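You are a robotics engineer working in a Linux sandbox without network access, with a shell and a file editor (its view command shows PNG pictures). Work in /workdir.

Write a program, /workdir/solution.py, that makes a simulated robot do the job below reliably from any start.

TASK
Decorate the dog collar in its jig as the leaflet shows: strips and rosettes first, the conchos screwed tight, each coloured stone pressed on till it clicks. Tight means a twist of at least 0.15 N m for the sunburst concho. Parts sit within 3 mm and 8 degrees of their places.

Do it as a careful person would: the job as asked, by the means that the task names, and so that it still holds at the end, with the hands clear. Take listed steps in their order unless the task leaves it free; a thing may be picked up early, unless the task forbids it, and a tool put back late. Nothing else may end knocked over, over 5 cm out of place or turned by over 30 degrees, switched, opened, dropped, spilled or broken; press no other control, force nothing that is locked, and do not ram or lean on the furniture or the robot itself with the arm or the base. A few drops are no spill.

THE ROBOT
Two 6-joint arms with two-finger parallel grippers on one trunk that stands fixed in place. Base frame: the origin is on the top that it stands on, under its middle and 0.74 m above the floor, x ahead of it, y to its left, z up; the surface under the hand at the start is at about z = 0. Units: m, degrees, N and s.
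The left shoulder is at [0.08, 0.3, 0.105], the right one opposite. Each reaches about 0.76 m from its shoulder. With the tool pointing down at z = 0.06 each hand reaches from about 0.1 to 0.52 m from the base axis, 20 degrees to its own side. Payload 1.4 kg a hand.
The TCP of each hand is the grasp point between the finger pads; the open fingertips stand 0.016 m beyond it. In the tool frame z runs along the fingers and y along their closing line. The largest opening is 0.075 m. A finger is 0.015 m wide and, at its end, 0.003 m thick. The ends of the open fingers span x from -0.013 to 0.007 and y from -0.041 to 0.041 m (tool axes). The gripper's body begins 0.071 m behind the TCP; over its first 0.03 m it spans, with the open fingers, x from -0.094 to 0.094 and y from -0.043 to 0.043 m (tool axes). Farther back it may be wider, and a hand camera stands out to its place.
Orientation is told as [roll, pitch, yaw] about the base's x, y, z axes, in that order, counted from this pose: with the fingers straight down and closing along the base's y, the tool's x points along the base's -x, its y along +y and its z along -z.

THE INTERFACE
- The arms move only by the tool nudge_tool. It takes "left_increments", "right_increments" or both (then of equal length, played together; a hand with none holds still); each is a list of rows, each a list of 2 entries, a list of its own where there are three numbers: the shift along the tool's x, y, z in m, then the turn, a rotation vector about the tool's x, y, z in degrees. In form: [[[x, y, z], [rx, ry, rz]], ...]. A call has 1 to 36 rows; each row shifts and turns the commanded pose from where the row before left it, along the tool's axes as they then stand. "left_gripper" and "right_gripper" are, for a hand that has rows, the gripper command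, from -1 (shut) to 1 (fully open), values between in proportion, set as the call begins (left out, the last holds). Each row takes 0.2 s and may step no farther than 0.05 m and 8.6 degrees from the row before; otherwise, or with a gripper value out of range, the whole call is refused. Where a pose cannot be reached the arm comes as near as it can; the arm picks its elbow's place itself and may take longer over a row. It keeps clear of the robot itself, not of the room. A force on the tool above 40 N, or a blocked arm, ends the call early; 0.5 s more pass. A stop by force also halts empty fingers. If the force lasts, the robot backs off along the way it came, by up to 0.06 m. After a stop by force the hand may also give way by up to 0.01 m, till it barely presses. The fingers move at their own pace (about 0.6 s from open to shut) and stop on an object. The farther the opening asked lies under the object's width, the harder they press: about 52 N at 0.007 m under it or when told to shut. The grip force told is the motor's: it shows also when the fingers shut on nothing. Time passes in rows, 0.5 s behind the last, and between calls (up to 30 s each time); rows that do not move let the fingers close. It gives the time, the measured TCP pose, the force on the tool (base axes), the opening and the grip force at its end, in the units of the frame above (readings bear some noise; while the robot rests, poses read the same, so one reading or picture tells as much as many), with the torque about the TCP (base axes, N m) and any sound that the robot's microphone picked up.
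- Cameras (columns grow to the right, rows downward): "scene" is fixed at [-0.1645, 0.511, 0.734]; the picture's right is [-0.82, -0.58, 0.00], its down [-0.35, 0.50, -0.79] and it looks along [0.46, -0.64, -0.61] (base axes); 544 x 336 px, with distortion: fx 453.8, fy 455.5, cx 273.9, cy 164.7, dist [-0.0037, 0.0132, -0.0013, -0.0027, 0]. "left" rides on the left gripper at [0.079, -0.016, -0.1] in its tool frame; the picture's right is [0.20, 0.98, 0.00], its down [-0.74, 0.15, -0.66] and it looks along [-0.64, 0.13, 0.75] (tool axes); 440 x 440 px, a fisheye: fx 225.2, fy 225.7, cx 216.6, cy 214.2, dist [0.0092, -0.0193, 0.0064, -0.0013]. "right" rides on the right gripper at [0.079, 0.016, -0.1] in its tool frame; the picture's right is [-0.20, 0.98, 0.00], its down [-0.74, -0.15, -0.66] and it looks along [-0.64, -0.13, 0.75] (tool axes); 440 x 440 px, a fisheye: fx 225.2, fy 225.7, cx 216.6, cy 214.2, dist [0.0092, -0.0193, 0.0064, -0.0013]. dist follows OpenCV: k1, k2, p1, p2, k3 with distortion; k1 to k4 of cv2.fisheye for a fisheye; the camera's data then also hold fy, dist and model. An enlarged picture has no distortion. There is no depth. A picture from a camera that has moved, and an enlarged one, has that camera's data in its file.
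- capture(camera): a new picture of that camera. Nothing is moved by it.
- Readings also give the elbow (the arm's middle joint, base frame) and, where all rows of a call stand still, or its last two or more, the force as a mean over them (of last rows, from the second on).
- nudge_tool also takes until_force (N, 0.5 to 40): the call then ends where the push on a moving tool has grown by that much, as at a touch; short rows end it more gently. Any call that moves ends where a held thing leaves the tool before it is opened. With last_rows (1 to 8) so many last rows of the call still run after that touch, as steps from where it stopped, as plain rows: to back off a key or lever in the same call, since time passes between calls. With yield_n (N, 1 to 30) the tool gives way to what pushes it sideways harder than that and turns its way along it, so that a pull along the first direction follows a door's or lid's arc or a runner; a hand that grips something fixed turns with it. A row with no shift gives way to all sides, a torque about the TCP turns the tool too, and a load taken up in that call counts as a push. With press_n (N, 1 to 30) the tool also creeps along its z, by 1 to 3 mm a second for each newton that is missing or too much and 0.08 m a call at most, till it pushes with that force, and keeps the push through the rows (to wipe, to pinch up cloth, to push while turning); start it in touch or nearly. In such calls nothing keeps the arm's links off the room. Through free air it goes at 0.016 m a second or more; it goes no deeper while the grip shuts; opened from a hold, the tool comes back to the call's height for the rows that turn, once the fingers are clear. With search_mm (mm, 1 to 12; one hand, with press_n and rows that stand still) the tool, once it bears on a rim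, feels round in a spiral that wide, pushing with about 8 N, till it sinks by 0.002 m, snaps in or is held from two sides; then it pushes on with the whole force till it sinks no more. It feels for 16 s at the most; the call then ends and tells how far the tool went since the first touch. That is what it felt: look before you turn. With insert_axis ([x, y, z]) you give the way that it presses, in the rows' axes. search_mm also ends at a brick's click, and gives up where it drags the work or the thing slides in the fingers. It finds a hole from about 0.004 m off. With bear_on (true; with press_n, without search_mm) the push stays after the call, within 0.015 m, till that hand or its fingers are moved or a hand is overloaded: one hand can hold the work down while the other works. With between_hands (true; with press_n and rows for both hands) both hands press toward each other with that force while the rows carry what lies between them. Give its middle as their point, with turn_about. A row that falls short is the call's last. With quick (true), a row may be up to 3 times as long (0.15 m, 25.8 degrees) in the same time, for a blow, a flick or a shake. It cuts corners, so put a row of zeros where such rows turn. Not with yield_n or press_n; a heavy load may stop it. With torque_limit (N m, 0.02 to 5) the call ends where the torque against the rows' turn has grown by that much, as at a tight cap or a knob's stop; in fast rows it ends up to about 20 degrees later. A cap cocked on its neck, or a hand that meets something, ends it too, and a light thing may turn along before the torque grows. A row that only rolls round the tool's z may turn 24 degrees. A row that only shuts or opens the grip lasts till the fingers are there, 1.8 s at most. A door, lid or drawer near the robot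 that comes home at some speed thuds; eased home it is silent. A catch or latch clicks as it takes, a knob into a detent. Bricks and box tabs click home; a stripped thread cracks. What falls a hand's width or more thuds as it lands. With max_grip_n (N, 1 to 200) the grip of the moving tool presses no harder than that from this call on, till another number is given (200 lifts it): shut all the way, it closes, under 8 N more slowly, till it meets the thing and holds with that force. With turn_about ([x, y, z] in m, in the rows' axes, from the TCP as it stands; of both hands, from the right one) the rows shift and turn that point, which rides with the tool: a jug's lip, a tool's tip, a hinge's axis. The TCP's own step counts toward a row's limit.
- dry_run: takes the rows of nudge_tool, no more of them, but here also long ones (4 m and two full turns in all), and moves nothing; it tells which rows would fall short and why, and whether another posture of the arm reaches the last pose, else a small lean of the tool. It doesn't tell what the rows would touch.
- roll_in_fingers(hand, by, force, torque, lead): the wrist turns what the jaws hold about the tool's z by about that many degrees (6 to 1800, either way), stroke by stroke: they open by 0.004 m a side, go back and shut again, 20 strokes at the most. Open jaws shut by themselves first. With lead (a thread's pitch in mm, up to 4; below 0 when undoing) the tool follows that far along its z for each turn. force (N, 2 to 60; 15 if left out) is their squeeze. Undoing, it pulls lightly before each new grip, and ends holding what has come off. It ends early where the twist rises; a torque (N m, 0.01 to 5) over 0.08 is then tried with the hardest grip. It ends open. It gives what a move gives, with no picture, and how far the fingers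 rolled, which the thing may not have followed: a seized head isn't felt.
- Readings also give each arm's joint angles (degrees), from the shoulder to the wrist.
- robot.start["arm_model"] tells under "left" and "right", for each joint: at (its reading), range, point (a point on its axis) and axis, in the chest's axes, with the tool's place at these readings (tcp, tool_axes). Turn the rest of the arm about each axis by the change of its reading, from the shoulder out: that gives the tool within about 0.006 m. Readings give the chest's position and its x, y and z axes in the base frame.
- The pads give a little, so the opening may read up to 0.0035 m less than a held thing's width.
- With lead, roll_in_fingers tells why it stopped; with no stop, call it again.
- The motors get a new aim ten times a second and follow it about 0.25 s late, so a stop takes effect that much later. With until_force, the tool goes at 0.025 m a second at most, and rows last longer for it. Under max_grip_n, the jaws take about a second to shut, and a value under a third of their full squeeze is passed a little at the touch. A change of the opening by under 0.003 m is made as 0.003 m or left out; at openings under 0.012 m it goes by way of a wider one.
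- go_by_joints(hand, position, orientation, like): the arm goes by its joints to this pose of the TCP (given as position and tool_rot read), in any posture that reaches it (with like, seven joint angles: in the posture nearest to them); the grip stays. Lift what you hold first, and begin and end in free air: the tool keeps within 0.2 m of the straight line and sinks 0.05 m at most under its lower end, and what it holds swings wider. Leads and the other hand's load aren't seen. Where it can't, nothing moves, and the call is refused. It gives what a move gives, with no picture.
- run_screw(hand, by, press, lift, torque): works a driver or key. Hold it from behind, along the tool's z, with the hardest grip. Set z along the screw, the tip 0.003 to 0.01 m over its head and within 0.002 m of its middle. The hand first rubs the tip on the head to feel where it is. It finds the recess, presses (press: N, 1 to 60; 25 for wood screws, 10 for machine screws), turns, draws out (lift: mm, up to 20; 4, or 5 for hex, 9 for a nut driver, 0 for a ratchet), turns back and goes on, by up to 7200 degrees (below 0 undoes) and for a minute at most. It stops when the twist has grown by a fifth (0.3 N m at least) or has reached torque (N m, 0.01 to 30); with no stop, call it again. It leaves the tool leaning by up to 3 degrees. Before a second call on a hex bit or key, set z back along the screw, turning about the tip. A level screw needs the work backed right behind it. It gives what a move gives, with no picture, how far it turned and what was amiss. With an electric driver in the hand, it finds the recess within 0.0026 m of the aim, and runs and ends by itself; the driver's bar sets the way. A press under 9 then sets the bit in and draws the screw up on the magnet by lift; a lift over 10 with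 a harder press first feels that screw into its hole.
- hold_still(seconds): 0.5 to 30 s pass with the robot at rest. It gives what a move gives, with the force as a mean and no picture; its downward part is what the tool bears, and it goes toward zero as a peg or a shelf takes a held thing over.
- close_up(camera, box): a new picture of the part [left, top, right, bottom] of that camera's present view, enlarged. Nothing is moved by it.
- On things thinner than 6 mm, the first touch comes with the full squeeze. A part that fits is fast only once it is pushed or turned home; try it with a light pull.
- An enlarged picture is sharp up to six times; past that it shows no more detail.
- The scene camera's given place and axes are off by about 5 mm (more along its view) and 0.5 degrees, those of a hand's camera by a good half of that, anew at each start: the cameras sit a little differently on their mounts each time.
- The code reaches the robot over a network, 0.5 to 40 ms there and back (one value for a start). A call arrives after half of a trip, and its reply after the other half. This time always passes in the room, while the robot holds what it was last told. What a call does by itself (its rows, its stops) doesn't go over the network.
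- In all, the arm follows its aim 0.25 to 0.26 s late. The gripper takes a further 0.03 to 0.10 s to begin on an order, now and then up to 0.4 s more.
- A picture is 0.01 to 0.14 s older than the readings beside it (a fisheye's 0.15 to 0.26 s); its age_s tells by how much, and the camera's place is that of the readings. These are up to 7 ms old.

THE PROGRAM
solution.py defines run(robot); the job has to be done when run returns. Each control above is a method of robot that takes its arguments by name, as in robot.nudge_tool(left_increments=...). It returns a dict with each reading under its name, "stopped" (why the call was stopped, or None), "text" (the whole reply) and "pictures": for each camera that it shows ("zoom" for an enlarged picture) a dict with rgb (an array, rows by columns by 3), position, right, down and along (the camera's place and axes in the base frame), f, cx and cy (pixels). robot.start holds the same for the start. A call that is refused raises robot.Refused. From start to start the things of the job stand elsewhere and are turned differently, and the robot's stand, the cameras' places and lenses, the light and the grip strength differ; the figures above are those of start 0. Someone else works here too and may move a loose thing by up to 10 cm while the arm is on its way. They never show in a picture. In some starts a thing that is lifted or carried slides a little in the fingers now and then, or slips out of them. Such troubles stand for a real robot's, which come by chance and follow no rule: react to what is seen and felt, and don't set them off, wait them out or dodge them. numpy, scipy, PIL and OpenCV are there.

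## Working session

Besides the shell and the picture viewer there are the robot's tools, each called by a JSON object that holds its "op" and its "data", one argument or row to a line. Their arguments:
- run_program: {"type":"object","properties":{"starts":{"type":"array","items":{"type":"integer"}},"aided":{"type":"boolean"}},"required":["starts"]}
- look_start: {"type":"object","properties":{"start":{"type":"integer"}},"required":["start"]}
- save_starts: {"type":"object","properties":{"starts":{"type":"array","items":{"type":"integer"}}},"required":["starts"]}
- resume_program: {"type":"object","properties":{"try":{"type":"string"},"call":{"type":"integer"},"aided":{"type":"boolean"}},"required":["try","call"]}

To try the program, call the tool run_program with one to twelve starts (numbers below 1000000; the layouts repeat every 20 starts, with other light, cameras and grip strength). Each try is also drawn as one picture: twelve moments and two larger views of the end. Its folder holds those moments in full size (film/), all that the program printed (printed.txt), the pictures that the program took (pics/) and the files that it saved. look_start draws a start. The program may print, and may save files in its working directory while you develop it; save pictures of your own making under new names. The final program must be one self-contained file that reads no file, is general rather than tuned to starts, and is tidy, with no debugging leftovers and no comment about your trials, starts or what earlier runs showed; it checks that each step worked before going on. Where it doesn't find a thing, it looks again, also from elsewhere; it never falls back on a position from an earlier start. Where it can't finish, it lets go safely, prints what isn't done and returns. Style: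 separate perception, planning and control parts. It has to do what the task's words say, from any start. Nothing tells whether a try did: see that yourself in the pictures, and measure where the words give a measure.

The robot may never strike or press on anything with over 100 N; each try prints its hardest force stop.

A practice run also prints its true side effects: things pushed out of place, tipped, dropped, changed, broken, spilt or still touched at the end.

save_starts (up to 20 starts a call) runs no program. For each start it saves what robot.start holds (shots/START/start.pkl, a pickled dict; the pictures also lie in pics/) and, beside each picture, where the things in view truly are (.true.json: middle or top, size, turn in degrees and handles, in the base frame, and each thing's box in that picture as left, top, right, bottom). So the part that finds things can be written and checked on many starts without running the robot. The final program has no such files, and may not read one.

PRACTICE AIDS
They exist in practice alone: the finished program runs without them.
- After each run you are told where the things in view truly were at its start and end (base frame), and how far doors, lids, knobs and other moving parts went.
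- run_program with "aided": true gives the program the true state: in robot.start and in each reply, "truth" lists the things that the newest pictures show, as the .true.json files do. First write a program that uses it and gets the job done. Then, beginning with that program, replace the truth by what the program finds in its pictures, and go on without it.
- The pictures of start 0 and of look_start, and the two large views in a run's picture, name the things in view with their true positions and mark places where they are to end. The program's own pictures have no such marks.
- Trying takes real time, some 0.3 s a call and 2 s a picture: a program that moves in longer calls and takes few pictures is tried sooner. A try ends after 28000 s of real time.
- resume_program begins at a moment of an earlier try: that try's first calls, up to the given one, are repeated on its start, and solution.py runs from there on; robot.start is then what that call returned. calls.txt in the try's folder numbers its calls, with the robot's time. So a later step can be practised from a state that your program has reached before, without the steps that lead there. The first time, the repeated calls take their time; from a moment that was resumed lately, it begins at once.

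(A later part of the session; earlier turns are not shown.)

```bash
cd /workdir && cat src/b_shapes.py
```

```text
# ======================================================================================
# The shapes of the things
# ======================================================================================

# Weights of red, green and blue whose sum falls where one leaves a thing of that colour.
BRIGHT = np.array([0.3, 0.4, 0.3])
DARK = np.array([-0.6, -0.3, -0.1])
WOOD = np.array([0.6, 0.4, 0.0])
BRASS = np.array([0.3, 0.1, -1.1])
GOLD = np.array([0.7, 0.45, -1.0])
TINTS = {"red": np.array([0.5, -1.0, 0.5]), "blue": np.array([-0.6, 0.0, 0.6]),
         "teal": np.array([-0.8, 0.4, 0.4]), "white": np.array([0.0, 0.0, 1.0]),
         "silver": np.array([0.0, 0.0, 1.0]), "black": DARK}

# The colours of the things in a usual light.
PALETTE = {"table": (86, 62, 43), "board": (139, 99, 57), "leather": (97, 46, 25),
           "white": (188, 179, 160), "silver": (135, 128, 119), "black": (29, 26, 24),
           "red": (146, 41, 33), "blue": (51, 82, 136), "teal": (39, 133, 141),
           "brass": (104, 65, 20)}


class Edges:
    """Points on edges, each with the edge's direction, its outer side and its colour."""

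    def __init__(self, points, along, outward, colour):
        self.points = np.asarray(points, float).reshape(-1, 3)
        self.along, self.outward, self.colour = (
            np.broadcast_to(np.asarray(value, float), self.points.shape)
            for value in (along, outward, colour))

    def __len__(self):
        return len(self.points)

    def __add__(self, other):
        return Edges(*(np.vstack(pair) for pair in zip(self.columns(), other.columns())))

    def __getitem__(self, chosen):
        return Edges(*(column[chosen] for column in self.columns()))

    def columns(self):
        return self.points, self.along, self.outward, self.colour

    def moved(self, frame):
        turn = frame[:3, :3].T
        return Edges(apply(frame, self.points), self.along @ turn, self.outward @ turn,
                     self.colour)

    def facing(self, eye, normals):
        return ((eye - self.points) * normals).sum(1) > 0

    @staticmethod
    def join(parts):
        return Edges(*(np.vstack(column) for column in zip(*(p.columns() for p in parts))))

    @staticmethod
    def line(start, end, outward, colour, count, spare=0.08):
        start, end = np.asarray(start, float), np.asarray(end, float)
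        shares = np.linspace(spare, 1 - spare, count)[:, None]
        return Edges(start + shares * (end - start), unit(end - start), outward, colour)

    @staticmethod
    def polygon(corners, colour, spacing, inward=False):
        """The sides of a level polygon whose corners run anticlockwise."""
        sides = []
        for start, end in zip(corners, np.roll(corners, -1, axis=0)):
            length = np.linalg.norm(end - start)
            outward = np.cross(unit(end - start), -UP if inward else UP)
            sides.append(Edges.line(start, end, outward, colour, int(length / spacing) + 1,
                                    min(0.25, 0.6 * spacing / length)))
        return Edges.join(sides)

    @staticmethod
    def ring(radius, height, colour, count, inward=False):
        radial = circle(1.0, 0.0, count)
        return Edges(circle(radius, height, count), np.cross(UP, radial),
                     -radial if inward else radial, colour)

    @staticmethod
    def seams(x, ys, z, width, length, colour):
        """Two rows of stitches along y; the width and length are half those of a stitch."""
        outward = circle(1.0, 0.0, 4)
        stitch = Edges(outward * [width, length, 0], np.cross(UP, outward), outward, colour)
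        return Edges.join([stitch.moved(pose([side * x, y, z])) for side in (-1, 1) for y in ys])

    @staticmethod
    def flanks(radius, bottom, top, eye, colour, count):
        """The two lines along which an upright cylinder turns away from the eye."""
        heading = np.arctan2(eye[1], eye[0])
        aside = np.arccos(min(1.0, radius / np.hypot(eye[0], eye[1])))
        radials = [np.array([np.cos(a), np.sin(a), 0]) for a in (heading - aside, heading + aside)]
        return Edges.join([Edges.line(radius * radial + bottom * UP, radius * radial + top * UP,
                                      radial, colour, count, 0.15) for radial in radials])


def rectangle(xs, ys, z):
    return np.array([[xs[0], ys[0], z], [xs[1], ys[0], z], [xs[1], ys[1], z], [xs[0], ys[1], z]])


def within(points, box, grown=0.0):
    xs, ys = box[:2]
    return ((points[..., 0] > xs[0] - grown) & (points[..., 0] < xs[1] + grown)
            & (points[..., 1] > ys[0] - grown) & (points[..., 1] < ys[1] + grown))


class Gripper:
    """The hand in the tool's frame. A finger's corners are told from its pad outward."""

    TIP = 16 * MM
    FULL_OPENING = 75 * MM
    PAD_NEAR, PAD_FAR, PAD_SLANT, NAIL, OUTER, KINK, SHANK = np.array([
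        [5.5, 0, 16], [-5.0, 0, 16.2], [-20.1, 0, -0.4], [5.5, 1.47, 16.24],
        [5.83, 3.2, 15], [6.0, 7.4, -9.7], [6.14, 13.0, -24.2]]) * MM
    END = np.array([[6, 0, 16.2], [6, 3, 16.2], [-5, 0, 16.2], [-5, 3, 16.2], [6, 0, -10],
                    [6, 7.4, -10], [-29, 0, -10], [-29, 6, -10]]) * MM
    ROOT = np.array([[6, 0, -10], [6, 7.4, -10], [-29, 0, -10], [-29, 6, -10], [8, 0, -57],
                     [8, 28, -55], [-90, 0, -57], [-90, 28, -57]]) * MM
    BODY = Hull([[x, y, z] for x in (-0.094, 0.02) for y in (-0.06, 0.06) for z in (-0.062, -0.25)])
    PALM = np.array(list(product((-94, 20), (-43, 43), (-71, -101)))) * MM
    CAMERA = np.array(list(product((60, 94), (-38, 38), (-75, -125)))) * MM
    WRIST = np.array([-44, 0, -165]) * MM

    @classmethod
    @lru_cache(maxsize=64)
    def skin(cls, opening):
        """Points on the hand's surface, closest together at the fingertips."""
        def lines(corners, count):
            return np.vstack([np.linspace(*ends, count) for ends in combinations(corners, 2)])

        def sides(corners, count):
            return np.linspace(lines(corners[:4], 3), lines(corners[4:], 3), count).reshape(-1, 3)

        finger = np.vstack([lines(cls.END[:4], 6), sides(cls.END, 10), sides(cls.ROOT, 12)])
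        finger = np.unique(finger.round(5), axis=0) + [0, opening / 2, 0]
        return np.vstack([finger, finger * [1, -1, 1], lines(cls.CAMERA, 4),
                          level_grid((-0.094, 0.025), (-0.043, 0.045), 10.5 * MM, -0.071).reshape(-1, 3)])

    @classmethod
    @lru_cache(maxsize=64)
    def fingers(cls, opening):
        return [Hull((corners + [0, opening / 2, 0]) * [1, side, 1])
                for corners in (cls.END, cls.ROOT) for side in (-1, 1)]

    @classmethod
    def edges(cls, opening, eye):
        parts = []
        for side in (-1, 1):
            lines = [(cls.OUTER, cls.KINK, [0, 1, 0], 12), (cls.KINK, cls.SHANK, [0, 1, 0], 8),
                     (cls.NAIL - [0, 0.3 * MM, 0], cls.NAIL + [0, 0.3 * MM, 0], UP, 5)]
            if side * eye[1] < opening / 2 - 3 * MM:
                lines += [(cls.PAD_NEAR, cls.PAD_FAR, [0, -1, 0], 8),
                          (cls.PAD_FAR, cls.PAD_SLANT, [0, -1, 0], 12)]
            mirror, out = np.array([1, side, 1]), np.array([0, opening / 2, 0])
            parts += [Edges.line((start + out) * mirror, (end + out) * mirror, outward * mirror,
                                 DARK, count, 0.12) for start, end, outward, count in lines]
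        return Edges.join(parts)


def prism_outline(top, bottom, eye):
    """The outline of a prism from the edges of its top and bottom faces."""
    wall_shows = top.facing(eye, top.outward)
    if eye[2] < bottom.points[0, 2]:
        wall_shows = ~wall_shows
    return top[~wall_shows] + bottom[wall_shows]


class Bench:
    """The jig and the board beside it: their spans in x and y, and their tops."""

    JIG = ((-0.0341, 0.0341), (-0.2833, 0.2577), 0.0166)
    TROUGH = ((-0.020, 0.020), (-0.2713, 0.2457), 0.0166)
    BOARD = ((0.0601, 0.1699), (-0.255, 0.2344), 0.008)
    BUCKLE = ((-0.020, 0.020), (0.185, 0.2457), 0.021)
    PEGS = {(0.085, -0.215): "red", (0.085, 0.075): "teal", (0.085, 0.195): "teal"}
    RESTS = [((0.131, 0.159), (y - 0.004, y + 0.004), 0.016) for y in (-0.215, -0.155, 0.135, 0.195)]

    def __init__(self):
        self.jig = Edges.polygon(rectangle(*self.JIG), BRIGHT, 4 * MM)
        self.foot = Edges.polygon(rectangle(*self.JIG[:2], 0.0), BRIGHT, 4 * MM)
        self.trough = Edges.polygon(rectangle(*self.TROUGH), BRIGHT, 4 * MM, inward=True)
        self.board = Edges.polygon(rectangle(*self.BOARD), WOOD, 4 * MM)
        (xs, ys, top), (inner_xs, inner_ys, _) = self.JIG, self.TROUGH
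        boxes = [self.BOARD, *self.RESTS, (inner_xs, inner_ys, Collar.TOP)]
        boxes += [(span, ys, top) for span in zip(xs, inner_xs)]
        boxes += [(xs, span, top) for span in zip(ys, inner_ys)]
        peg = Hull(np.vstack([circle(7 * MM, z, 12) for z in (-0.02, 16 * MM)]))
        peg_pin = Hull(np.vstack([circle(2 * MM, z, 8) for z in (0, 21.5 * MM)]))
        pegs = [pose([x, y, 0]) for x, y in self.PEGS]
        self.floors = [Hull.box(*box) for box in boxes] + [peg.moved(at) for at in pegs]
        self.spikes = [peg_pin.moved(at) for at in pegs] + [Hull.box(*self.BUCKLE)]

    def edges(self, eye):
        towards = eye - self.jig.points
        wall = (towards * self.jig.outward).sum(1) / towards[:, 2]
        return (self.jig[(wall < 0) | (wall > 0.35)] + self.foot[wall > 0.35] + self.board
                + self.trough[~self.trough.facing(eye, self.trough.outward)])

    @classmethod
    def height(cls, points, grown=0.0):
        return np.select([within(points, cls.JIG, grown), within(points, cls.BOARD, grown)],
                         [cls.JIG[2], cls.BOARD[2]], 0.0)

    @classmethod
    def paint(cls, points):
        """The rough colours of the bench seen from above, with the rosettes on their pegs."""
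        places = [np.linalg.norm(points[..., :2] - peg, axis=-1) < 0.017 for peg in cls.PEGS]
        places += [within(points, box) for box in (cls.TROUGH, cls.JIG, cls.BOARD)]
        colours = [PALETTE[name] for name in (*cls.PEGS.values(), "leather", "white", "board")]
        return np.select([place[..., None] for place in places], np.array(colours),
                         np.array(PALETTE["table"])).astype(np.float32)


class Pin:
    """A pin or post on the collar; above its neck it is chamfered."""

    def __init__(self, y, radius, neck, top, colour):
        self.y, self.radius, self.neck, self.top, self.colour = y, radius, neck, top, colour
        self.solid = Hull(np.vstack([circle(radius, z, 8) for z in (0, top)]) + [0, y, 0])

    def edges(self, eye):
        eye = eye - [0, self.y, 0]
        foot, neck = (Edges.ring(self.radius, z, self.colour, 16) for z in (Collar.TOP, self.neck))
        nearness = foot.outward @ unit(eye * [1, 1, 0])
        edges = (Edges.flanks(self.radius, Collar.TOP, self.neck, eye, self.colour, 6)
                 + foot[nearness > 0.3] + neck[(nearness < -0.1) & (nearness > -0.8)])
        return edges.moved(pose([0, self.y, 0]))


class Collar:
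    """The strap in the jig, with its pins, posts and two rows of stitches."""

    TOP = 14.3 * MM
    PIN = (1.96 * MM, 20.0 * MM, 22.2 * MM, np.array([-0.25, 1.0, -1.0]))
    POST = (2.54 * MM, 20.95 * MM, 22.8 * MM, TINTS["silver"])
    PINS = (-0.160, -0.128, -0.096, 0.096, 0.128, 0.160)
    POSTS = (-0.054, 0.0, 0.054)

    def __init__(self):
        self.pins = ([Pin(y, *self.PIN) for y in self.PINS]
                     + [Pin(y, *self.POST) for y in self.POSTS])
        self.stitches = Edges.seams(16.47 * MM, (1.55 + 4.01 * np.arange(-52, 45)) * MM, 14.35 * MM,
                                    0.39 * MM, 1.49 * MM, np.array([-0.3, 0.6, 0.6]))

    def pin_edges(self, eye):
        return Edges.join([pin.edges(eye) for pin in self.pins])


class Dome:
    """The cap of an upright spheroid, from the height of its foot to that of its top."""

    def __init__(self, radius, centre, foot, top, tint):
        self.centre, self.semi_axes = centre * UP, np.array([radius, radius, top - centre])
        self.foot = Edges.ring(radius * np.sqrt(1 - ((foot - centre) / (top - centre)) ** 2), foot, tint, 48)
        rings = [circle(np.cos(angle), np.sin(angle), 16) for angle in np.linspace(0, 1.4, 5)]
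        self.solid = Hull(np.vstack(rings) * self.semi_axes + self.centre)

    def showing(self, edges, eye, least=0.0):
        """Those of the edges on the dome whose slope faces the eye."""
        normals = unit((edges.points - self.centre) / self.semi_axes ** 2)
        return edges[(normals * unit(eye - edges.points)).sum(1) > least]

    def outline(self, eye):
        scaled, tint = (eye - self.centre) / self.semi_axes, self.foot.colour[0]
        near = 1 / np.linalg.norm(scaled)
        rim = Edges.ring(np.sqrt(1 - near ** 2), near, tint, 48).moved(pose(axes=turn_onto(UP, scaled)))
        rim = Edges(self.centre + rim.points * self.semi_axes, rim.along * self.semi_axes,
                    unit(rim.outward / self.semi_axes), tint)
        return rim[rim.points[:, 2] > self.foot.points[0, 2]]


class Stone:
    """A brass cup with a coloured dome.

    Every part's frame has z up from its underside. RADIUS is half the width that the
    fingers grip, WAIST the height of the middle of that wall and SPAN half the length.
    PLAY is its room on the pin, YAW its turn there, and period the turn after which it
    looks the same.
    """

    name = "stone"
    COLOURS = ("red", "blue", "white")
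    RADIUS, BEZEL, SHOULDER, HEIGHT = 8 * MM, 7.15 * MM, 7.78 * MM, 12.15 * MM
    DOME, DOME_CENTRE, HOLE = 6.89 * MM, 7.72 * MM, 2.4 * MM
    WAIST, SPAN, PLAY, YAW, period = 3.6 * MM, RADIUS, 0.4 * MM, 0.0, 0.0

    def __init__(self, colour):
        self.colour = colour
        self.dome = Dome(self.DOME, self.DOME_CENTRE, self.SHOULDER, self.HEIGHT, TINTS[colour])
        self.cup = Hull(np.vstack([circle(self.RADIUS, z, 24) for z in (0, self.BEZEL)]))
        self.solid = Hull(np.vstack([self.cup.corners, self.dome.solid.corners]))

    def edges(self, eye):
        tint, chamfer = (BRASS, 0.0) if eye[2] > 0 else (GOLD, 0.5 * MM)
        bezel, base = (Edges.ring(self.RADIUS, z, tint, 40) for z in (self.BEZEL, chamfer))
        wall = bezel.facing(eye, bezel.outward)
        cup = Edges.flanks(self.RADIUS, 0.0, self.BEZEL, eye, tint, 5)
        if eye[2] > 0:
            cup += base[wall] + bezel[~wall] + Edges(bezel.points, bezel.along, -UP, WOOD)[wall]
        else:
            cup += base + bezel[wall] + Edges.ring(self.HOLE, 0.0, BRIGHT, 16, inward=True)
        dome = self.dome.outline(eye) + self.dome.showing(self.dome.foot, eye)
        return (dome[~self.cup.hides(eye, dome.points, -0.1 * MM)]
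                + cup[~self.dome.solid.hides(eye, cup.points, 0.3 * MM * (eye[2] > 0))])

    outline = edges


class Concho:
    """A silver disc with a fluted wall and twelve dark rays on its shallow dome."""

    name = "concho"
    RADIUS, FLUTES, SHOULDER, HEIGHT, HOLE = 13.5 * MM, 13.15 * MM, 7.6 * MM, 11 * MM, 2.5 * MM
    RAY = (2.69 * MM, 8.23 * MM, 11.81 * MM, 0.83 * MM)
    RAY_HEIGHTS = (11.13 * MM, 10.12 * MM, 8.47 * MM)
    WAIST, SPAN, PLAY, YAW, period = 3.8 * MM, RADIUS, 0.2 * MM, 0.0, np.pi / 6

    def __init__(self, colour="silver"):
        self.colour = colour
        self.body = Hull(np.vstack([circle(self.RADIUS, z, 24) for z in (0, self.SHOULDER)]))
        self.solid = Hull(np.vstack([self.body.corners, circle(4 * MM, self.HEIGHT, 8)]))
        self.dome = Dome(12.6 * MM, 7.3 * MM, 8.3 * MM, 11.2 * MM, TINTS[colour])
        (inner, middle, outer, width), heights = self.RAY, self.RAY_HEIGHTS
        ray = Edges.join([Edges.line([end, 0.15 * side * width, z], [middle, side * width, heights[1]],
                                     [0, side, 0], DARK, 2, 0.3)
                          for end, z in ((inner, heights[0]), (outer, heights[2]))
                          for side in (-1, 1)])
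        self.rays = Edges.join([ray.moved(pose(axes=rotation(k * self.period * UP)))
                                for k in range(12)])

    def outline(self, eye):
        return Edges.ring(self.RADIUS, self.SHOULDER * (eye[2] > 0), TINTS["silver"], 72)

    def edges(self, eye):
        tint, rise = TINTS["silver"], unit(eye - self.WAIST * UP)[2]
        hole = Edges.ring(self.HOLE, 0.0, tint, 16, inward=True)
        if abs(rise) > 0.55:
            return self.outline(eye) + (self.rays if rise > 0 else hole)
        rims = []
        for height, face in ((0.0, -UP), (self.SHOULDER, UP)):
            ring = Edges.ring(self.FLUTES, height, tint, 72)
            bounds = ring.facing(eye, ring.outward) != ring.facing(eye, face)
            rims.append(Edges(ring.points, ring.along, unit(ring.outward + face), tint)[bounds])
        dome = self.dome.outline(eye)
        before_dome = self.dome.solid.hides(eye, 2 * rims[1].points - eye)
        dome = dome[~self.body.hides(eye, 2 * dome.points - eye)]
        return Edges.join([rims[0], rims[1][~before_dome], dome, self.dome.showing(self.rays, eye, 0.2),
                           Edges.flanks(self.FLUTES, 0.0, self.SHOULDER, eye, tint, 7),
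                           hole[hole.facing(eye, -UP) & (rise < -0.25)]])


class Rosette:
    """A leather disc with sixteen scallops."""

    name = "rosette"
    RADIUS, SCALLOP, HEIGHT, HOLE = 18.27 * MM, 1.55 * MM, 3 * MM, 2.95 * MM
    WAIST, SPAN, PLAY, YAW, period = 1.5 * MM, RADIUS, 0.5 * MM, np.pi / 16, np.pi / 8

    def __init__(self, colour):
        self.colour = colour
        self.solid = Hull(np.vstack([circle(self.RADIUS, z, 16) for z in (0, self.HEIGHT)]))
        angles = (np.arange(16)[:, None] + np.linspace(-0.34, 0.34, 5)).ravel() * self.period
        points, ahead = self.border(angles), self.border(angles + 1e-4)
        along = unit(ahead - points)
        self.bottom = Edges(points, along, np.cross(along, UP), TINTS[colour])
        self.top = self.bottom.moved(pose(self.HEIGHT * UP))

    def border(self, angles):
        radii = self.RADIUS - self.SCALLOP * (1 - np.abs(np.cos(8 * angles)))
        return np.c_[radii * np.cos(angles), radii * np.sin(angles), 0 * angles]

    def edges(self, eye):
        hole = Edges.ring(self.HOLE, self.HEIGHT * (eye[2] > 0), TINTS[self.colour], 16, True)
        edges = prism_outline(self.top, self.bottom, eye)
        clear = np.abs((unit(eye * [1, 1, 0]) * unit(edges.points * [1, 1, 0])).sum(1)) > 0.35
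        return edges[clear | (np.abs(edges.points[:, 2] - self.HEIGHT * (eye[2] > 0)) < 1e-6)] + hole


class Strip:
    """A black leather strip along y with pointed ends and three holes."""

    name = "strip"
    RADIUS, SIDE, POINT, HEIGHT = 12.86 * MM, 40.8 * MM, 49.15 * MM, 3 * MM
    HOLE, PITCH = 2.96 * MM, 32 * MM
    WAIST, SPAN, PLAY, YAW, period = 1.5 * MM, POINT, 1 * MM, 0.0, np.pi

    def __init__(self, colour="black"):
        self.colour = colour
        half = np.array([[self.RADIUS, -self.SIDE, 0], [self.RADIUS, self.SIDE, 0],
                         [0, self.POINT, 0]])
        self.bottom = Edges.polygon(np.vstack([half, -half]), DARK, 2 * MM)
        self.top = self.bottom.moved(pose(self.HEIGHT * UP))
        self.solid = Hull(np.vstack([half, -half, half + self.HEIGHT * UP, self.HEIGHT * UP - half]))
        self.holes = [Edges.join([Edges.ring(self.HOLE, z, DARK, 10, True).moved(pose([0, y, 0]))
                                  for y in (-self.PITCH, 0, self.PITCH)]) for z in (self.HEIGHT, 0)]
        self.stitches = Edges.seams(10.8 * MM, 4.01 * MM * np.arange(-9.5, 10), self.HEIGHT,
                                    0.39 * MM, 1.49 * MM, 2 * BRIGHT)

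    def outline(self, eye):
        return prism_outline(self.top, self.bottom, eye)

    def edges(self, eye):
        holes = prism_outline(*self.holes, eye)
        across = np.abs((unit((eye - holes.points) * [1, 1, 0]) * holes.outward).sum(1))
        return self.outline(eye) + holes[across > 0.6] + self.stitches


@dataclass(eq=False)
class Seat:
    """The place of one part on the collar: over the pin at y, with its underside at height."""

    shape: object
    y: float
    height: float
    base: object = None

    @property
    def frame(self):
        """The seated part's pose on the collar."""
        return pose([0, self.y, self.height], rotation(self.shape.YAW * UP))

    @property
    def entry(self):
        """The height of the top of the pin or post."""
        return (Collar.POST if self.y in Collar.POSTS else Collar.PIN)[2]

    @property
    def threaded(self):
        """The height at which the part comes to rest on its pin before it is fastened."""
        return self.height + {"concho": 2.8 * MM, "stone": 1.3 * MM}.get(self.shape.name, 0.0)

    def __str__(self):
        return f"the {self.shape.colour} {self.shape.name} {self.y / MM:+.0f} mm from the middle"


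def leaflet_steps():
    """The seats in the leaflet's order: strips, rosettes, conchos, then the stones."""
    upper = Collar.TOP + 2.8 * MM
    strips = {side: Seat(Strip(), side * 0.128, Collar.TOP) for side in (1, -1)}
    rosettes = [Seat(Rosette(colour), y, Collar.TOP)
                for y, colour in zip(Collar.POSTS[::-1], ("teal", "red", "teal"))]
    conchos = [Seat(Concho(), rosette.y, upper, rosette) for rosette in rosettes]
    stones = [Seat(Stone(colour), y, upper, strips[np.sign(y)]) for y, colour
              in zip(Collar.PINS[::-1], ("blue", "red", "white", "white", "red", "blue"))]
    return [*strips.values(), *rosettes, *conchos, *stones]
```

```bash
cd /workdir && cat src/c_picture.py; cat dev/trace.py; cat dev/k4.py
```

```text
# ======================================================================================
# Perception
# ======================================================================================

class Picture:
    """One picture and its lens. Points are given in the camera's frame."""

    def __init__(self, data):
        self.rgb = np.asarray(data["rgb"], np.float32)
        self.focal = np.array([data["f"], data.get("fy") or data["f"]])
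        self.centre = np.array([data["cx"], data["cy"]])
        self.size = np.array(self.rgb.shape[1::-1])
        self.fisheye = data.get("model") == "fisheye"
        self.distortion = data.get("dist")
        self.stated_pose = pose(data["position"],
                                squared([data["right"], data["down"], data["along"]]))

    def bend(self, angles):
        k, square = self.distortion, angles ** 2
        return angles * (1 + square * (k[0] + square * (k[1] + square * (k[2] + square * k[3]))))

    def project(self, points):
        plane, depth = points[..., :2], points[..., 2:]
        if self.fisheye:
            radius = np.maximum(np.linalg.norm(plane, axis=-1, keepdims=True), 1e-12)
            return self.centre + self.focal * plane / radius * self.bend(
                np.minimum(np.arctan2(radius, depth), 1.4))
        plane = plane / np.maximum(depth, 1e-3)
        if self.distortion is not None:
            k1, k2, p1, p2, k3 = self.distortion
            square = np.minimum((plane ** 2).sum(-1, keepdims=True), 1.0)
            plane = (plane * (1 + square * (k1 + square * (k2 + square * k3)))
                     + 2 * plane * (plane @ [[p2], [p1]]) + square * [p2, p1])
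        return self.centre + self.focal * plane

    def rays(self, pixels):
        plane = (np.asarray(pixels, float) - self.centre) / self.focal
        if not self.fisheye:
            return unit(np.concatenate([plane, np.ones_like(plane[..., :1])], -1))
        bent = np.linalg.norm(plane, axis=-1, keepdims=True)
        angles = 2 * bent - self.bend(bent)
        return np.concatenate([unit(plane) * np.sin(angles), np.cos(angles)], -1)

    def shows(self, pixels, border=3.0):
        inside = ((pixels > border) & (pixels < self.size - 1 - border)).all(-1)
        if self.fisheye:
            inside &= np.linalg.norm((pixels - self.centre) / self.focal, axis=-1) < 1.0
        return inside

    def sample(self, pixels, image=None):
        pixels = np.asarray(pixels, np.float32)
        grid = pixels.reshape(len(pixels), -1, 2)
        values = cv2.remap(self.rgb if image is None else image, grid, None, cv2.INTER_LINEAR,
                           borderMode=cv2.BORDER_REPLICATE)
        return values.reshape(pixels.shape[:-1] + (-1,))

    def find_edges(self, pixels, normals, colours, reach):
        """Seeks along each normal for a fall of its colour: the offset and the steepness."""
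        step, rim = 0.5, 6
        offsets = step * np.arange(-np.ceil(reach / step) - rim, np.ceil(reach / step) + rim + 1)
        lines = pixels[:, None] + offsets[:, None] * normals[:, None]
        aside = normals[:, None, ::-1] * [1.2, -1.2]
        profile = sum(self.sample(lines + side * aside) for side in (-1, 0, 1)) / 3
        fall = -gaussian_filter1d((profile * colours[:, None]).sum(-1), max(1.6, reach / 5),
                                  axis=1, order=1)[:, rim - 1:1 - rim] / step
        offsets = offsets[rim:-rim]
        before, here, after = fall[:, :-2], fall[:, 1:-1], fall[:, 2:]
        peaks = np.where((here >= before) & (here > after), np.maximum(here, 0), 0)
        best = (np.sqrt(peaks) * np.exp(-0.5 * (offsets / reach) ** 2)).argmax(1)
        at = np.arange(len(best)), best
        curvature = np.minimum(before[at] - 2 * here[at] + after[at], -1e-6)
        fine = np.clip(0.5 * (before[at] - after[at]) / curvature, -1, 1)
        return offsets[best] + step * fine, peaks[at]


@dataclass
class Look:
    """Pictures from one place of a camera, the widest first, and what hides things there."""

    pictures: list
    camera: np.ndarray
    blockers: list = field(default_factory=list)

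    @property
    def eye(self):
        return self.camera[:3, 3]

    def local(self, points):
        return (points - self.eye) @ self.camera[:3, :3]

    def hidden(self, points, margin=0.5 * MM):
        """Whether a blocker, a solid with its pose in the camera's frame, hides each point."""
        local, hidden = self.local(points), np.zeros(len(points), bool)
        for solid, frame in self.blockers:
            into = inverse(frame)
            hidden |= solid.hides(into[:3, 3], apply(into, local), margin)
        return hidden

    def on_level(self, picture, pixels, height):
        """Where the rays through these pixels meet a level plane."""
        rays = picture.rays(pixels) @ self.camera[:3, :3].T
        return self.eye + rays * ((height - self.eye[2]) / np.minimum(rays[..., 2:], -1e-3))

    def measure(self, edges, reach, pivot):
        """Seeks each edge in the sharpest picture that shows it.

        Gives for each edge in view how its place in the picture changes with a twist about
        the pivot, how far off it was found (both in pixels), and the steepness there.
        """
        edges = edges[~self.hidden(edges.points, 0.5 * MM + 0.3 * reach)]
        rows = [np.empty((0, 9))]
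        for picture in sorted(self.pictures, key=lambda p: -p.focal[0]):
            shown = picture.shows(picture.project(self.local(edges.points)))
            if not shown.any():
                continue
            seen, edges = edges[shown], edges[~shown]
            pixels = picture.project(self.local(seen.points))
            slopes = np.stack([picture.project(self.local(seen.points + 1e-5 * axis)) - pixels
                               for axis in np.eye(3)], -1) / 1e-5
            normals = unit(np.einsum("nij,nj->ni", slopes, seen.along))[:, ::-1] * [1, -1]
            pulls = np.einsum("ni,nij->nj", normals, slopes)
            sides = np.where((pulls * seen.outward).sum(1, keepdims=True) < 0, -1, 1)
            span = max(1.5, reach * picture.focal[0] / np.linalg.norm(pivot - self.eye))
            offsets, steepness = picture.find_edges(pixels, normals * sides, seen.colour, span)
            pulls *= sides
            rows.append(np.c_[pulls, np.cross(seen.points - pivot, pulls), offsets,
                              steepness * max(1.0, span / 8), np.full(len(seen), span)])
        return np.vstack(rows)


@dataclass
class Fit:
    """A rigid motion that lays a shape on the pictures, and how well they bear it out."""

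    motion: np.ndarray
    information: np.ndarray
    in_view: int
    matched: int

    @property
    def support(self):
        return self.matched / max(self.in_view, 1)

    @property
    def score(self):
        """The support, with less credit to a shape of which little is in view."""
        return self.matched / (self.in_view + 20)


def fit_edges(looks, edges_from, pivot, covariance, reaches):
    """Moves a shape till its edges, as edges_from(eye) gives them, meet those in the looks.

    The covariance is that of the shape's twist about the pivot beforehand; the reaches
    tell, round by round, how far from its place an edge is sought.
    """
    prior, twist = np.linalg.inv(covariance), np.zeros(6)
    for reach in reaches:
        moved = motion(twist, pivot)
        rows = np.vstack([look.measure(edges_from(apply(inverse(moved), look.eye)).moved(moved),
                                       reach, apply(moved, pivot)) for look in looks])
        found = rows[rows[:, 7] > 1.5]
        slopes, offsets, noise = found[:, :6], found[:, 6], np.maximum(0.5, found[:, 8] / 4)
        trust = 0.3 * np.minimum(1.0, found[:, 7] / 6) / noise ** 2
        step = np.zeros(6)
        for softness in (4, 2, 1, 1, 1):
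            weights = trust / (1 + ((offsets - slopes @ step) / (softness * noise)) ** 2)
            information = slopes.T @ (slopes * weights[:, None])
            step = np.linalg.solve(information + prior,
                                   slopes.T @ (weights * offsets) - prior @ twist)
        twist = twist_of(motion(step, apply(moved, pivot)) @ moved, pivot)
    matched = (np.abs(offsets - slopes @ step) < 1.6 * noise) & (found[:, 7] > 3)
    return Fit(motion(twist, pivot), information, len(rows), int(matched.sum()))


# --------------------------------------------------------------------------------------
# Finding the bench, and the cameras on it
# --------------------------------------------------------------------------------------

def colour_features(rgb):
    """Brightness and two measures of hue, all of which only shift with the light."""
    logs = np.log(np.asarray(rgb, np.float32) + 12)
    return logs @ np.array([[0.3, 1.0, 1.5], [0.4, 0.0, -3.0], [0.3, -1.0, 1.5]], np.float32)


def find_bench(look):
    """The bench's pose in the look's frame, from a top view of the table, and its score."""
    spacing, picture = 4 * MM, look.pictures[0]
    table = level_grid((-0.1, 0.72), (-0.8, 0.8), spacing, 0.01)
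    pixels = picture.project(look.local(table))
    view = colour_features(picture.sample(pixels))
    shown = picture.shows(pixels)
    view[~shown] = np.median(view[shown], axis=0)
    best = (-1.0, np.eye(4))
    for yaw in np.arange(-30, 31, 2) * DEG:
        turned = pose(axes=rotation(yaw * UP))
        corners = apply(turned, rectangle((-0.05, 0.185), (-0.3, 0.275), 0))
        spans = np.c_[corners.min(0), corners.max(0)]
        patch = level_grid(spans[0], spans[1], spacing, 0)
        on_bench = apply(inverse(turned), patch)
        model = colour_features(Bench.paint(on_bench))
        inside = within(on_bench, ((-0.05, 0.185), (-0.3, 0.275))).astype(np.float32)
        model = (model - model[inside > 0].mean(0)) * inside[..., None]
        scores = cv2.matchTemplate(view, model, cv2.TM_CCOEFF_NORMED) / np.sqrt(inside.mean())
        at = np.unravel_index(scores.argmax(), scores.shape)
        if scores[at] > best[0]:
            best = (float(scores[at]), shifted(turned, (table[at] - patch[0, 0]) * [1, 1, 0]))
    return best[1], best[0]


def match_bench(look, pivot, covariance):
    """The motion of the bench, within the covariance, that best matches its colours."""
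    picture, random = look.pictures[0], np.random.default_rng(0)
    points = random.uniform([-0.06, -0.32, 0], [0.2, 0.29, 0], (3000, 3))
    points[:, 2] = Bench.height(points)
    points = points[picture.shows(picture.project(look.local(points)), 15)
                    & ~look.hidden(points, 8 * MM)
                    & (np.linalg.norm(points - look.eye, axis=1) < 0.45)][:500]
    if len(points) < 100:
        return np.eye(4)
    model = colour_features(Bench.paint(points))
    model = unit((model - model.mean(0)).ravel())
    prior, mean, scatter = np.linalg.inv(covariance), np.zeros(6), 1.5 * covariance
    for blur, count in ((5, 1500), (4, 700), (3, 500), (2, 400), (1.5, 300), (1.2, 300), (1, 300)):
        image = colour_features(cv2.GaussianBlur(picture.rgb, (0, 0), blur))
        twists = random.multivariate_normal(mean, scatter, count)
        turns = Rotation.from_rotvec(twists[:, 3:]).as_matrix().transpose(0, 2, 1)
        places = pivot + twists[:, None, :3] + (points - pivot) @ turns
        seen = picture.sample(picture.project(look.local(places)), image)
        scores = unit((seen - seen.mean(1, keepdims=True)).reshape(count, -1)) @ model
        scores -= 0.002 * np.einsum("ni,ij,nj->n", twists, prior, twists)
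        elite = twists[np.argsort(-scores)[:25]]
        mean, scatter = elite[:10].mean(0), 1.3 * np.cov(elite.T) + 0.002 * covariance
    return motion(mean, pivot)


class ArmModel:
    """Where the tool and its camera truly are for given joint readings, learnt from looks.

    The unknowns are an offset of each joint, a shift of the arm's foot, a turn of the
    tool and the sag of shoulder and elbow. What the newest look shows beyond them is
    kept as a correction.
    """

    DOUBT = np.r_[np.array([2, 1, 1, 4, 4, 4]) * DEG, 0.02, 0.03, 0.012, np.full(3, 0.3 * DEG),
                  np.full(2, 1.5 * DEG)]
    ROUGHNESS = spread(0.7 * MM, 0.15 * DEG)

    def __init__(self, chain, base, mount):
        self.chain, self.base, self.mount = chain, base, mount
        self.values, self.covariance = np.zeros(len(self.DOUBT)), np.diag(self.DOUBT ** 2)
        self.correction = np.eye(4)
        self.sightings = []

    def levers(self, joints):
        tool, _, points = self.chain.solve(joints)
        return np.linalg.norm(tool[:2, 3] - points[1:3, :2], axis=1) - 0.25

    def offsets(self, joints):
        return self.values[:6] + np.r_[0, self.values[12:] * self.levers(joints), 0, 0, 0]

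    def plain(self, joints):
        return (shifted(self.base, self.values[6:9])
                @ self.chain.forward(joints + self.offsets(joints))
                @ pose(axes=rotation(self.values[9:12])))

    def tool(self, joints):
        return self.correction @ self.plain(joints)

    def joints_for(self, tool, near=None):
        goal = (inverse(self.correction @ shifted(self.base, self.values[6:9])) @ tool
                @ pose(axes=rotation(-self.values[9:12])))
        true = self.chain.backward(goal, None if near is None else near + self.values[:6])
        return None if true is None else true - self.offsets(true - self.values[:6])

    def jacobian(self, joints):
        """How the tool's twist in the bench frame follows the joints."""
        return np.kron(np.eye(2), self.base[:3, :3]) @ self.chain.jacobian(joints + self.values[:6])

    def sensitivity(self, joints):
        by_joints = self.jacobian(joints)
        by_turn = np.vstack([np.zeros((3, 3)), self.plain(joints)[:3, :3]])
        return np.c_[by_joints, np.eye(6, 3), by_turn, by_joints[:, 1:3] * self.levers(joints)]

    def uncertainty(self, joints):
        slopes = self.sensitivity(joints)
        return slopes @ self.covariance @ slopes.T + self.ROUGHNESS

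    def learn(self, joints, camera, information):
        """Takes in where a look found the camera, with that finding's information."""
        weight = np.linalg.inv(np.linalg.inv(information + np.linalg.inv(spread(0.05, 0.2)))
                               + self.ROUGHNESS)
        self.sightings = [old for old in self.sightings[-80:]
                          if np.abs(old[0] - joints).max() > 4 * DEG] + [(joints, camera, weight)]
        for _ in range(3 if len(self.sightings) < 8 else 1):
            normal, pull = np.diag(self.DOUBT ** -2.0), -self.values / self.DOUBT ** 2
            for posture, seen, weight in self.sightings:
                slopes = self.sensitivity(posture)
                error = difference(seen @ inverse(self.mount), self.plain(posture))
                if len(self.sightings) > 6:
                    weight = weight / (1 + error @ weight @ error / 30)
                normal, pull = normal + slopes.T @ weight @ slopes, pull + slopes.T @ weight @ error
            self.covariance = np.linalg.inv(normal)
            self.values = self.values + self.covariance @ pull
        self.correction = camera @ inverse(self.mount) @ inverse(self.plain(joints))


def slide_bench(look, doubt):
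    """The shift of the bench along its length that best matches its colours."""
    picture = look.pictures[0]
    points = level_grid((-0.032, 0.168), (-0.42, 0.4), 4 * MM, 0.0).reshape(-1, 3)
    points[:, 2] = Bench.height(points * [1, 0, 0])
    pixels = picture.project(look.local(points))
    shown = picture.shows(pixels) & ~look.hidden(points, 4 * MM)
    if shown.sum() < 200:
        return np.eye(4)
    points, seen = points[shown], colour_features(picture.sample(pixels[shown]))
    seen = unit((seen - seen.mean(0)).ravel())

    def score(shift):
        model = colour_features(Bench.paint(points - [0, shift, 0]))
        return seen @ unit((model - model.mean(0)).ravel()) - 0.001 * (shift / doubt) ** 2

    return pose([0, max(np.arange(-4 * doubt, 4 * doubt, 2 * MM), key=score), 0])


def locate_camera(look, pivot, covariance, edges_from):
    """Corrects the look's camera pose by the bench's edges; None where they don't fit."""
    def attempt(camera, reaches):
        trial = Look(look.pictures, camera, look.blockers)
        fit = fit_edges([trial], edges_from, pivot, 4 * covariance, np.array(reaches) * MM)
        trial.camera = inverse(fit.motion) @ camera
        return fit, trial

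    doubt = np.sqrt(np.linalg.eigvalsh(covariance[:3, :3]).max())
    tries = [attempt(look.camera, (4, 2, 1, 0.5, 0.3))] if doubt < 3 * MM else []
    if not tries or tries[0][0].support < 0.6:
        wider = covariance + spread(3 * MM, 0.7 * DEG)
        for start in (np.eye(4), match_bench(look, pivot, wider)):
            _, trial = attempt(inverse(start) @ look.camera, (10, 7, 4, 2, 1))
            slide = slide_bench(trial, max(doubt, 4 * MM))
            tries.append(attempt(inverse(slide) @ trial.camera, (4, 2, 1, 0.5, 0.3)))
    fit, trial = max(tries, key=lambda tried: tried[0].matched)
    if fit.support < (0.45 if doubt < 3 * MM else 0.65) or fit.matched < 60:
        return None
    look.camera = trial.camera
    return fit


def fit_mount(views, opening, mount):
    """The camera's true pose on the hand, from views of the open fingers; None if they fail."""
    fit = fit_edges([Look(pictures, mount) for pictures in views],
                    lambda eye: Gripper.edges(opening, eye), Gripper.TIP * UP,
                    spread(3 * MM, 0.3 * DEG), np.array([7, 6, 4, 2.5, 1.5, 0.8, 0.4, 0.3]) * MM)
    fit_mount.fit = fit
    return inverse(fit.motion) @ mount if fit.support > 0.5 else None

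# ---- dev trace
import pickle as _pickle, time as _time, traceback as _tb
np.set_printoptions(suppress=True,linewidth=220,precision=1,floatmode='fixed')
_U=np.array([MM]*3+[DEG]*3); _LOG=open('verbose.txt','w'); _PK=open('looks.pkl','wb'); _S={'n':0,'t':0,'truth':None,'job':None}
_TIMES={}; _T0=_time.time(); Job.PASSES=9
def say(*a): _LOG.write(' '.join(map(str,(_S['n'],)+a))+'\n'); _LOG.flush()
class _Rec:
    def __init__(s,robot): s.robot=robot; s.Refused=robot.Refused; s.start=robot.start
    def __getattr__(s,n):
        def f(**k):
            t0=_time.time(); r=getattr(s.robot,n)(**k); _S['n']+=1; c=_TIMES.setdefault(n,[0,0,0]); c[0]+=1; c[1]+=_time.time()-t0; c[2]+=r.get('time',_S['t'])-_S['t']; _S['t']=r.get('time',_S['t'])
            if r.get('truth') is not None: _S['truth']=r['truth']
            if r.get('heard'): say('HEARD',r['heard'])
            if r.get('stopped'): say('STOPPED',r['stopped'],r['text'][:300])
            return r
        return f
def _wrap(owner,name,after):
    old=getattr(owner,name)
    def new(*a,**k):
        t=_time.time(); r=old(*a,**k); _S['dt']=_time.time()-t; after(r,*a,**k); return r
    setattr(owner,name,new)
def _d(T): return '%s %s'%(T[:3,3]/MM,np.round(Rotation.from_matrix(T[:3,:3]@TOOL_DOWN).as_euler('ZYX',degrees=True)).astype(int))
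def _p(p): return p and '%s %s %s t%.0f'%(p.shape.colour,p.shape.name,p.frame[:3,3]/MM,p.tilt/DEG)
def _save(tag,h,l):
    pics=[dict(p.__dict__,rgb=cv2.imencode('.jpg',p.rgb.astype(np.uint8),[1,96])[1]) for p in l.pictures]; sc=_S['job'].scene
    _pickle.dump(dict(n=_S['n'],tag=tag,h=h.name,q=h.joints,pics=pics,camera=l.camera,mount=h.model.mount,opening=h.opening,held=h.held and (h.held.shape.name,h.held.shape.colour,h.held.frame),truth=_S['truth'],collar=sc.collar_pose,filled=len(sc.filled)),_PK); _PK.flush()
_look=Hand.look
def _look2(h,*a):
    P=h.tool; l=_look(h,*a); say('  look',h.name[0],'FAIL' if not l.fit else '%s %.2f'%(difference(h.tool,P)/_U,l.fit.support)); _save('look',h,l); return l
Hand.look=_look2
_wrap(Hand,'enlarge',lambda l,h,*a:_save('enlarge',h,l))
def _state(tag): return lambda r,h,T,*a,**k: say(' ',tag,difference(h.tool,T)/_U,'F',np.array(h.reply[h.name+'_force']),'q',np.round((h.joints-h.aim)/DEG*100).astype(int).tolist(),np.round(h.bias/DEG*100).astype(int).tolist())
for _n in('settle','glide'): _wrap(Hand,_n,_state(_n))
_wrap(Hand,'travel',lambda r,h,*T,**k: say('  travel',h.name[0],len(T),_d(T[-1]),'err',difference(h.tool,T[-1])[:3]/MM))
_wrap(Hand,'jump',lambda r,h,T: say('  JUMP',h.name[0],difference(h.tool,T)[:3]/MM))
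_wrap(Hand,'shut',lambda r,h,f: say('  shut',f,h.opening,h.reply[h.name+'_gripper_force']))
_wrap(Planner,'grasp',lambda g,P,seat,*a: say('GRASP',seat.shape.name,seat.y,g and (g.hand.name,_p(g.part),_d(g.tool),round(g.opening,4),round(float(P.last_cost),1)),'%.1fs'%_S['dt']))
_wrap(Planner,'resting_place',lambda T,P,h,seat: say('REST',T is not None and _d(T),P.last_cost,'%.1fs'%_S['dt']))
_wrap(Scene,'discover',lambda p,s,l,kind,place,yaw: say('  discover',kind,place[:2]/MM,_p(p),'%.2f'%identify.fit.score))
_wrap(Scene,'refresh',lambda ok,s,l,p: say('  refresh',ok,_p(p)))
_wrap(Scene,'find_collar',lambda sup,s,l,y: say('  collar',twist_of(s.collar_pose,np.array([0,y,Collar.TOP]))/_U,'%.2f'%sup))
_wrap(Scene,'find_on',lambda p,s,l,seat: say('  on',seat.shape.name,p and twist_of(inverse(s.seated(seat).frame)@p.frame,np.zeros(3))/_U,'%.2f'%s.find_on_fit.support))
_wrap(Job,'check_held',lambda r,j,l: say('  held',*[x/_U if isinstance(x,np.ndarray) else round(x,2) if isinstance(x,float) else x for x in find_held.info],j.hand.held.frame[:3,3]/MM))
_wrap(Job,'sight',lambda r,j,seat: say('  PART at',(r[1]-[0,seat.y,0])/MM,'tilt %.1f'%(j.hand.carried.tilt/DEG)))
_wrap(Job,'survey',lambda r,j: say('SURVEY',len(j.scene.loose),'mount %.2f'%fit_mount.fit.support))
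_wrap(Job,'fasten',lambda r,j,seat: say('DONE',seat,'t=%.0f real=%.0f'%(_S['t'],_time.time()-_T0)))
_TW=[]
_wrap(Hand,'follow',lambda r,h,T: _TW.append(round(100*h.twist)))
def _stroke(r,j,seat,height,snug): say('  stroke h=%.1f'%(height/MM),_TW,j.hand.opening); _TW.clear()
_wrap(Job,'stroke',_stroke)
_init=Job.__init__
def _init2(j,robot): _S['job']=j; _init(j,robot)
Job.__init__=_init2
def print(*a,_p=print):
    say('PRINT',*a)
    if 'trying again' not in str(a[0]): _p(*[str(x)[:400] for x in a])
_Trouble=Trouble.__init__
def _tr(s,*a): _Trouble(s,*a); say('TROUBLE',*a)
Trouble.__init__=_tr
_run=run
def run(robot):
    t=_time.time()
    try: _run(_Rec(robot))
    except Exception: print('CRASH',_tb.format_exc()[-250:]); say(_tb.format_exc())
    say('TIMES',{k:np.round(v).astype(int).tolist() for k,v in _TIMES.items()},'cpu',round(_time.process_time()))
    print('calls',_S['n'],'sim',_S['t'],'real %.0f'%(_time.time()-t))
from common import *
# on-edge conchos: fit from the truth
def truth_concho(k,o,near):
    t=min((t for t in k['truth'] if 'concho' in t['name']),key=lambda t:np.linalg.norm(np.array(t['centre'])[:2]-o[:2]-near)); return t
cases=[('024_start87',n,(.097,-.303)) for n in (484,493,497,500,504)]
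ims=[]
for run,n,near in cases:
    A=stream(run); k=min((k for k in A if len(k['pics'])>1),key=lambda k:abs(k['n']-n)); l=look_of(k,False); o=origin(run); t=truth_concho(k,o,np.array(near))
    c=np.array(t['centre'])-o; ax=rotation(74*DEG*UP)@np.array([-1,0,0]); sh=Concho()
    best=None
    for yaw in range(-20,21,10):
        F=pose(c,rotation(yaw*DEG*UP)@turn_onto(UP,ax))@pose(-sh.HEIGHT/2*UP)
        p,fit=best_fit(l,[Part(sh,F)],spread(2*MM,5*DEG),(3,2,1,.6,.4))
        if best is None or fit.score>best[1].score: best=p,fit
    p,fit=best; e=sh.edges(apply(inverse(p.frame),l.eye)).moved(p.frame)
    q=identify(l,'concho',c*[1,1,0]+[0,0,.012],0)
    print(k['n'],c/MM,p.middle/MM,p.tilt/DEG,fit.support,fit.in_view,'id',q and (q.middle/MM,q.tilt/DEG),identify.fit.score)
    ims.append(show2(l,-1,e,p.middle,(p.middle,0.02),400,0.4*MM,'%d'%k['n']))
sheet(ims,3)
```

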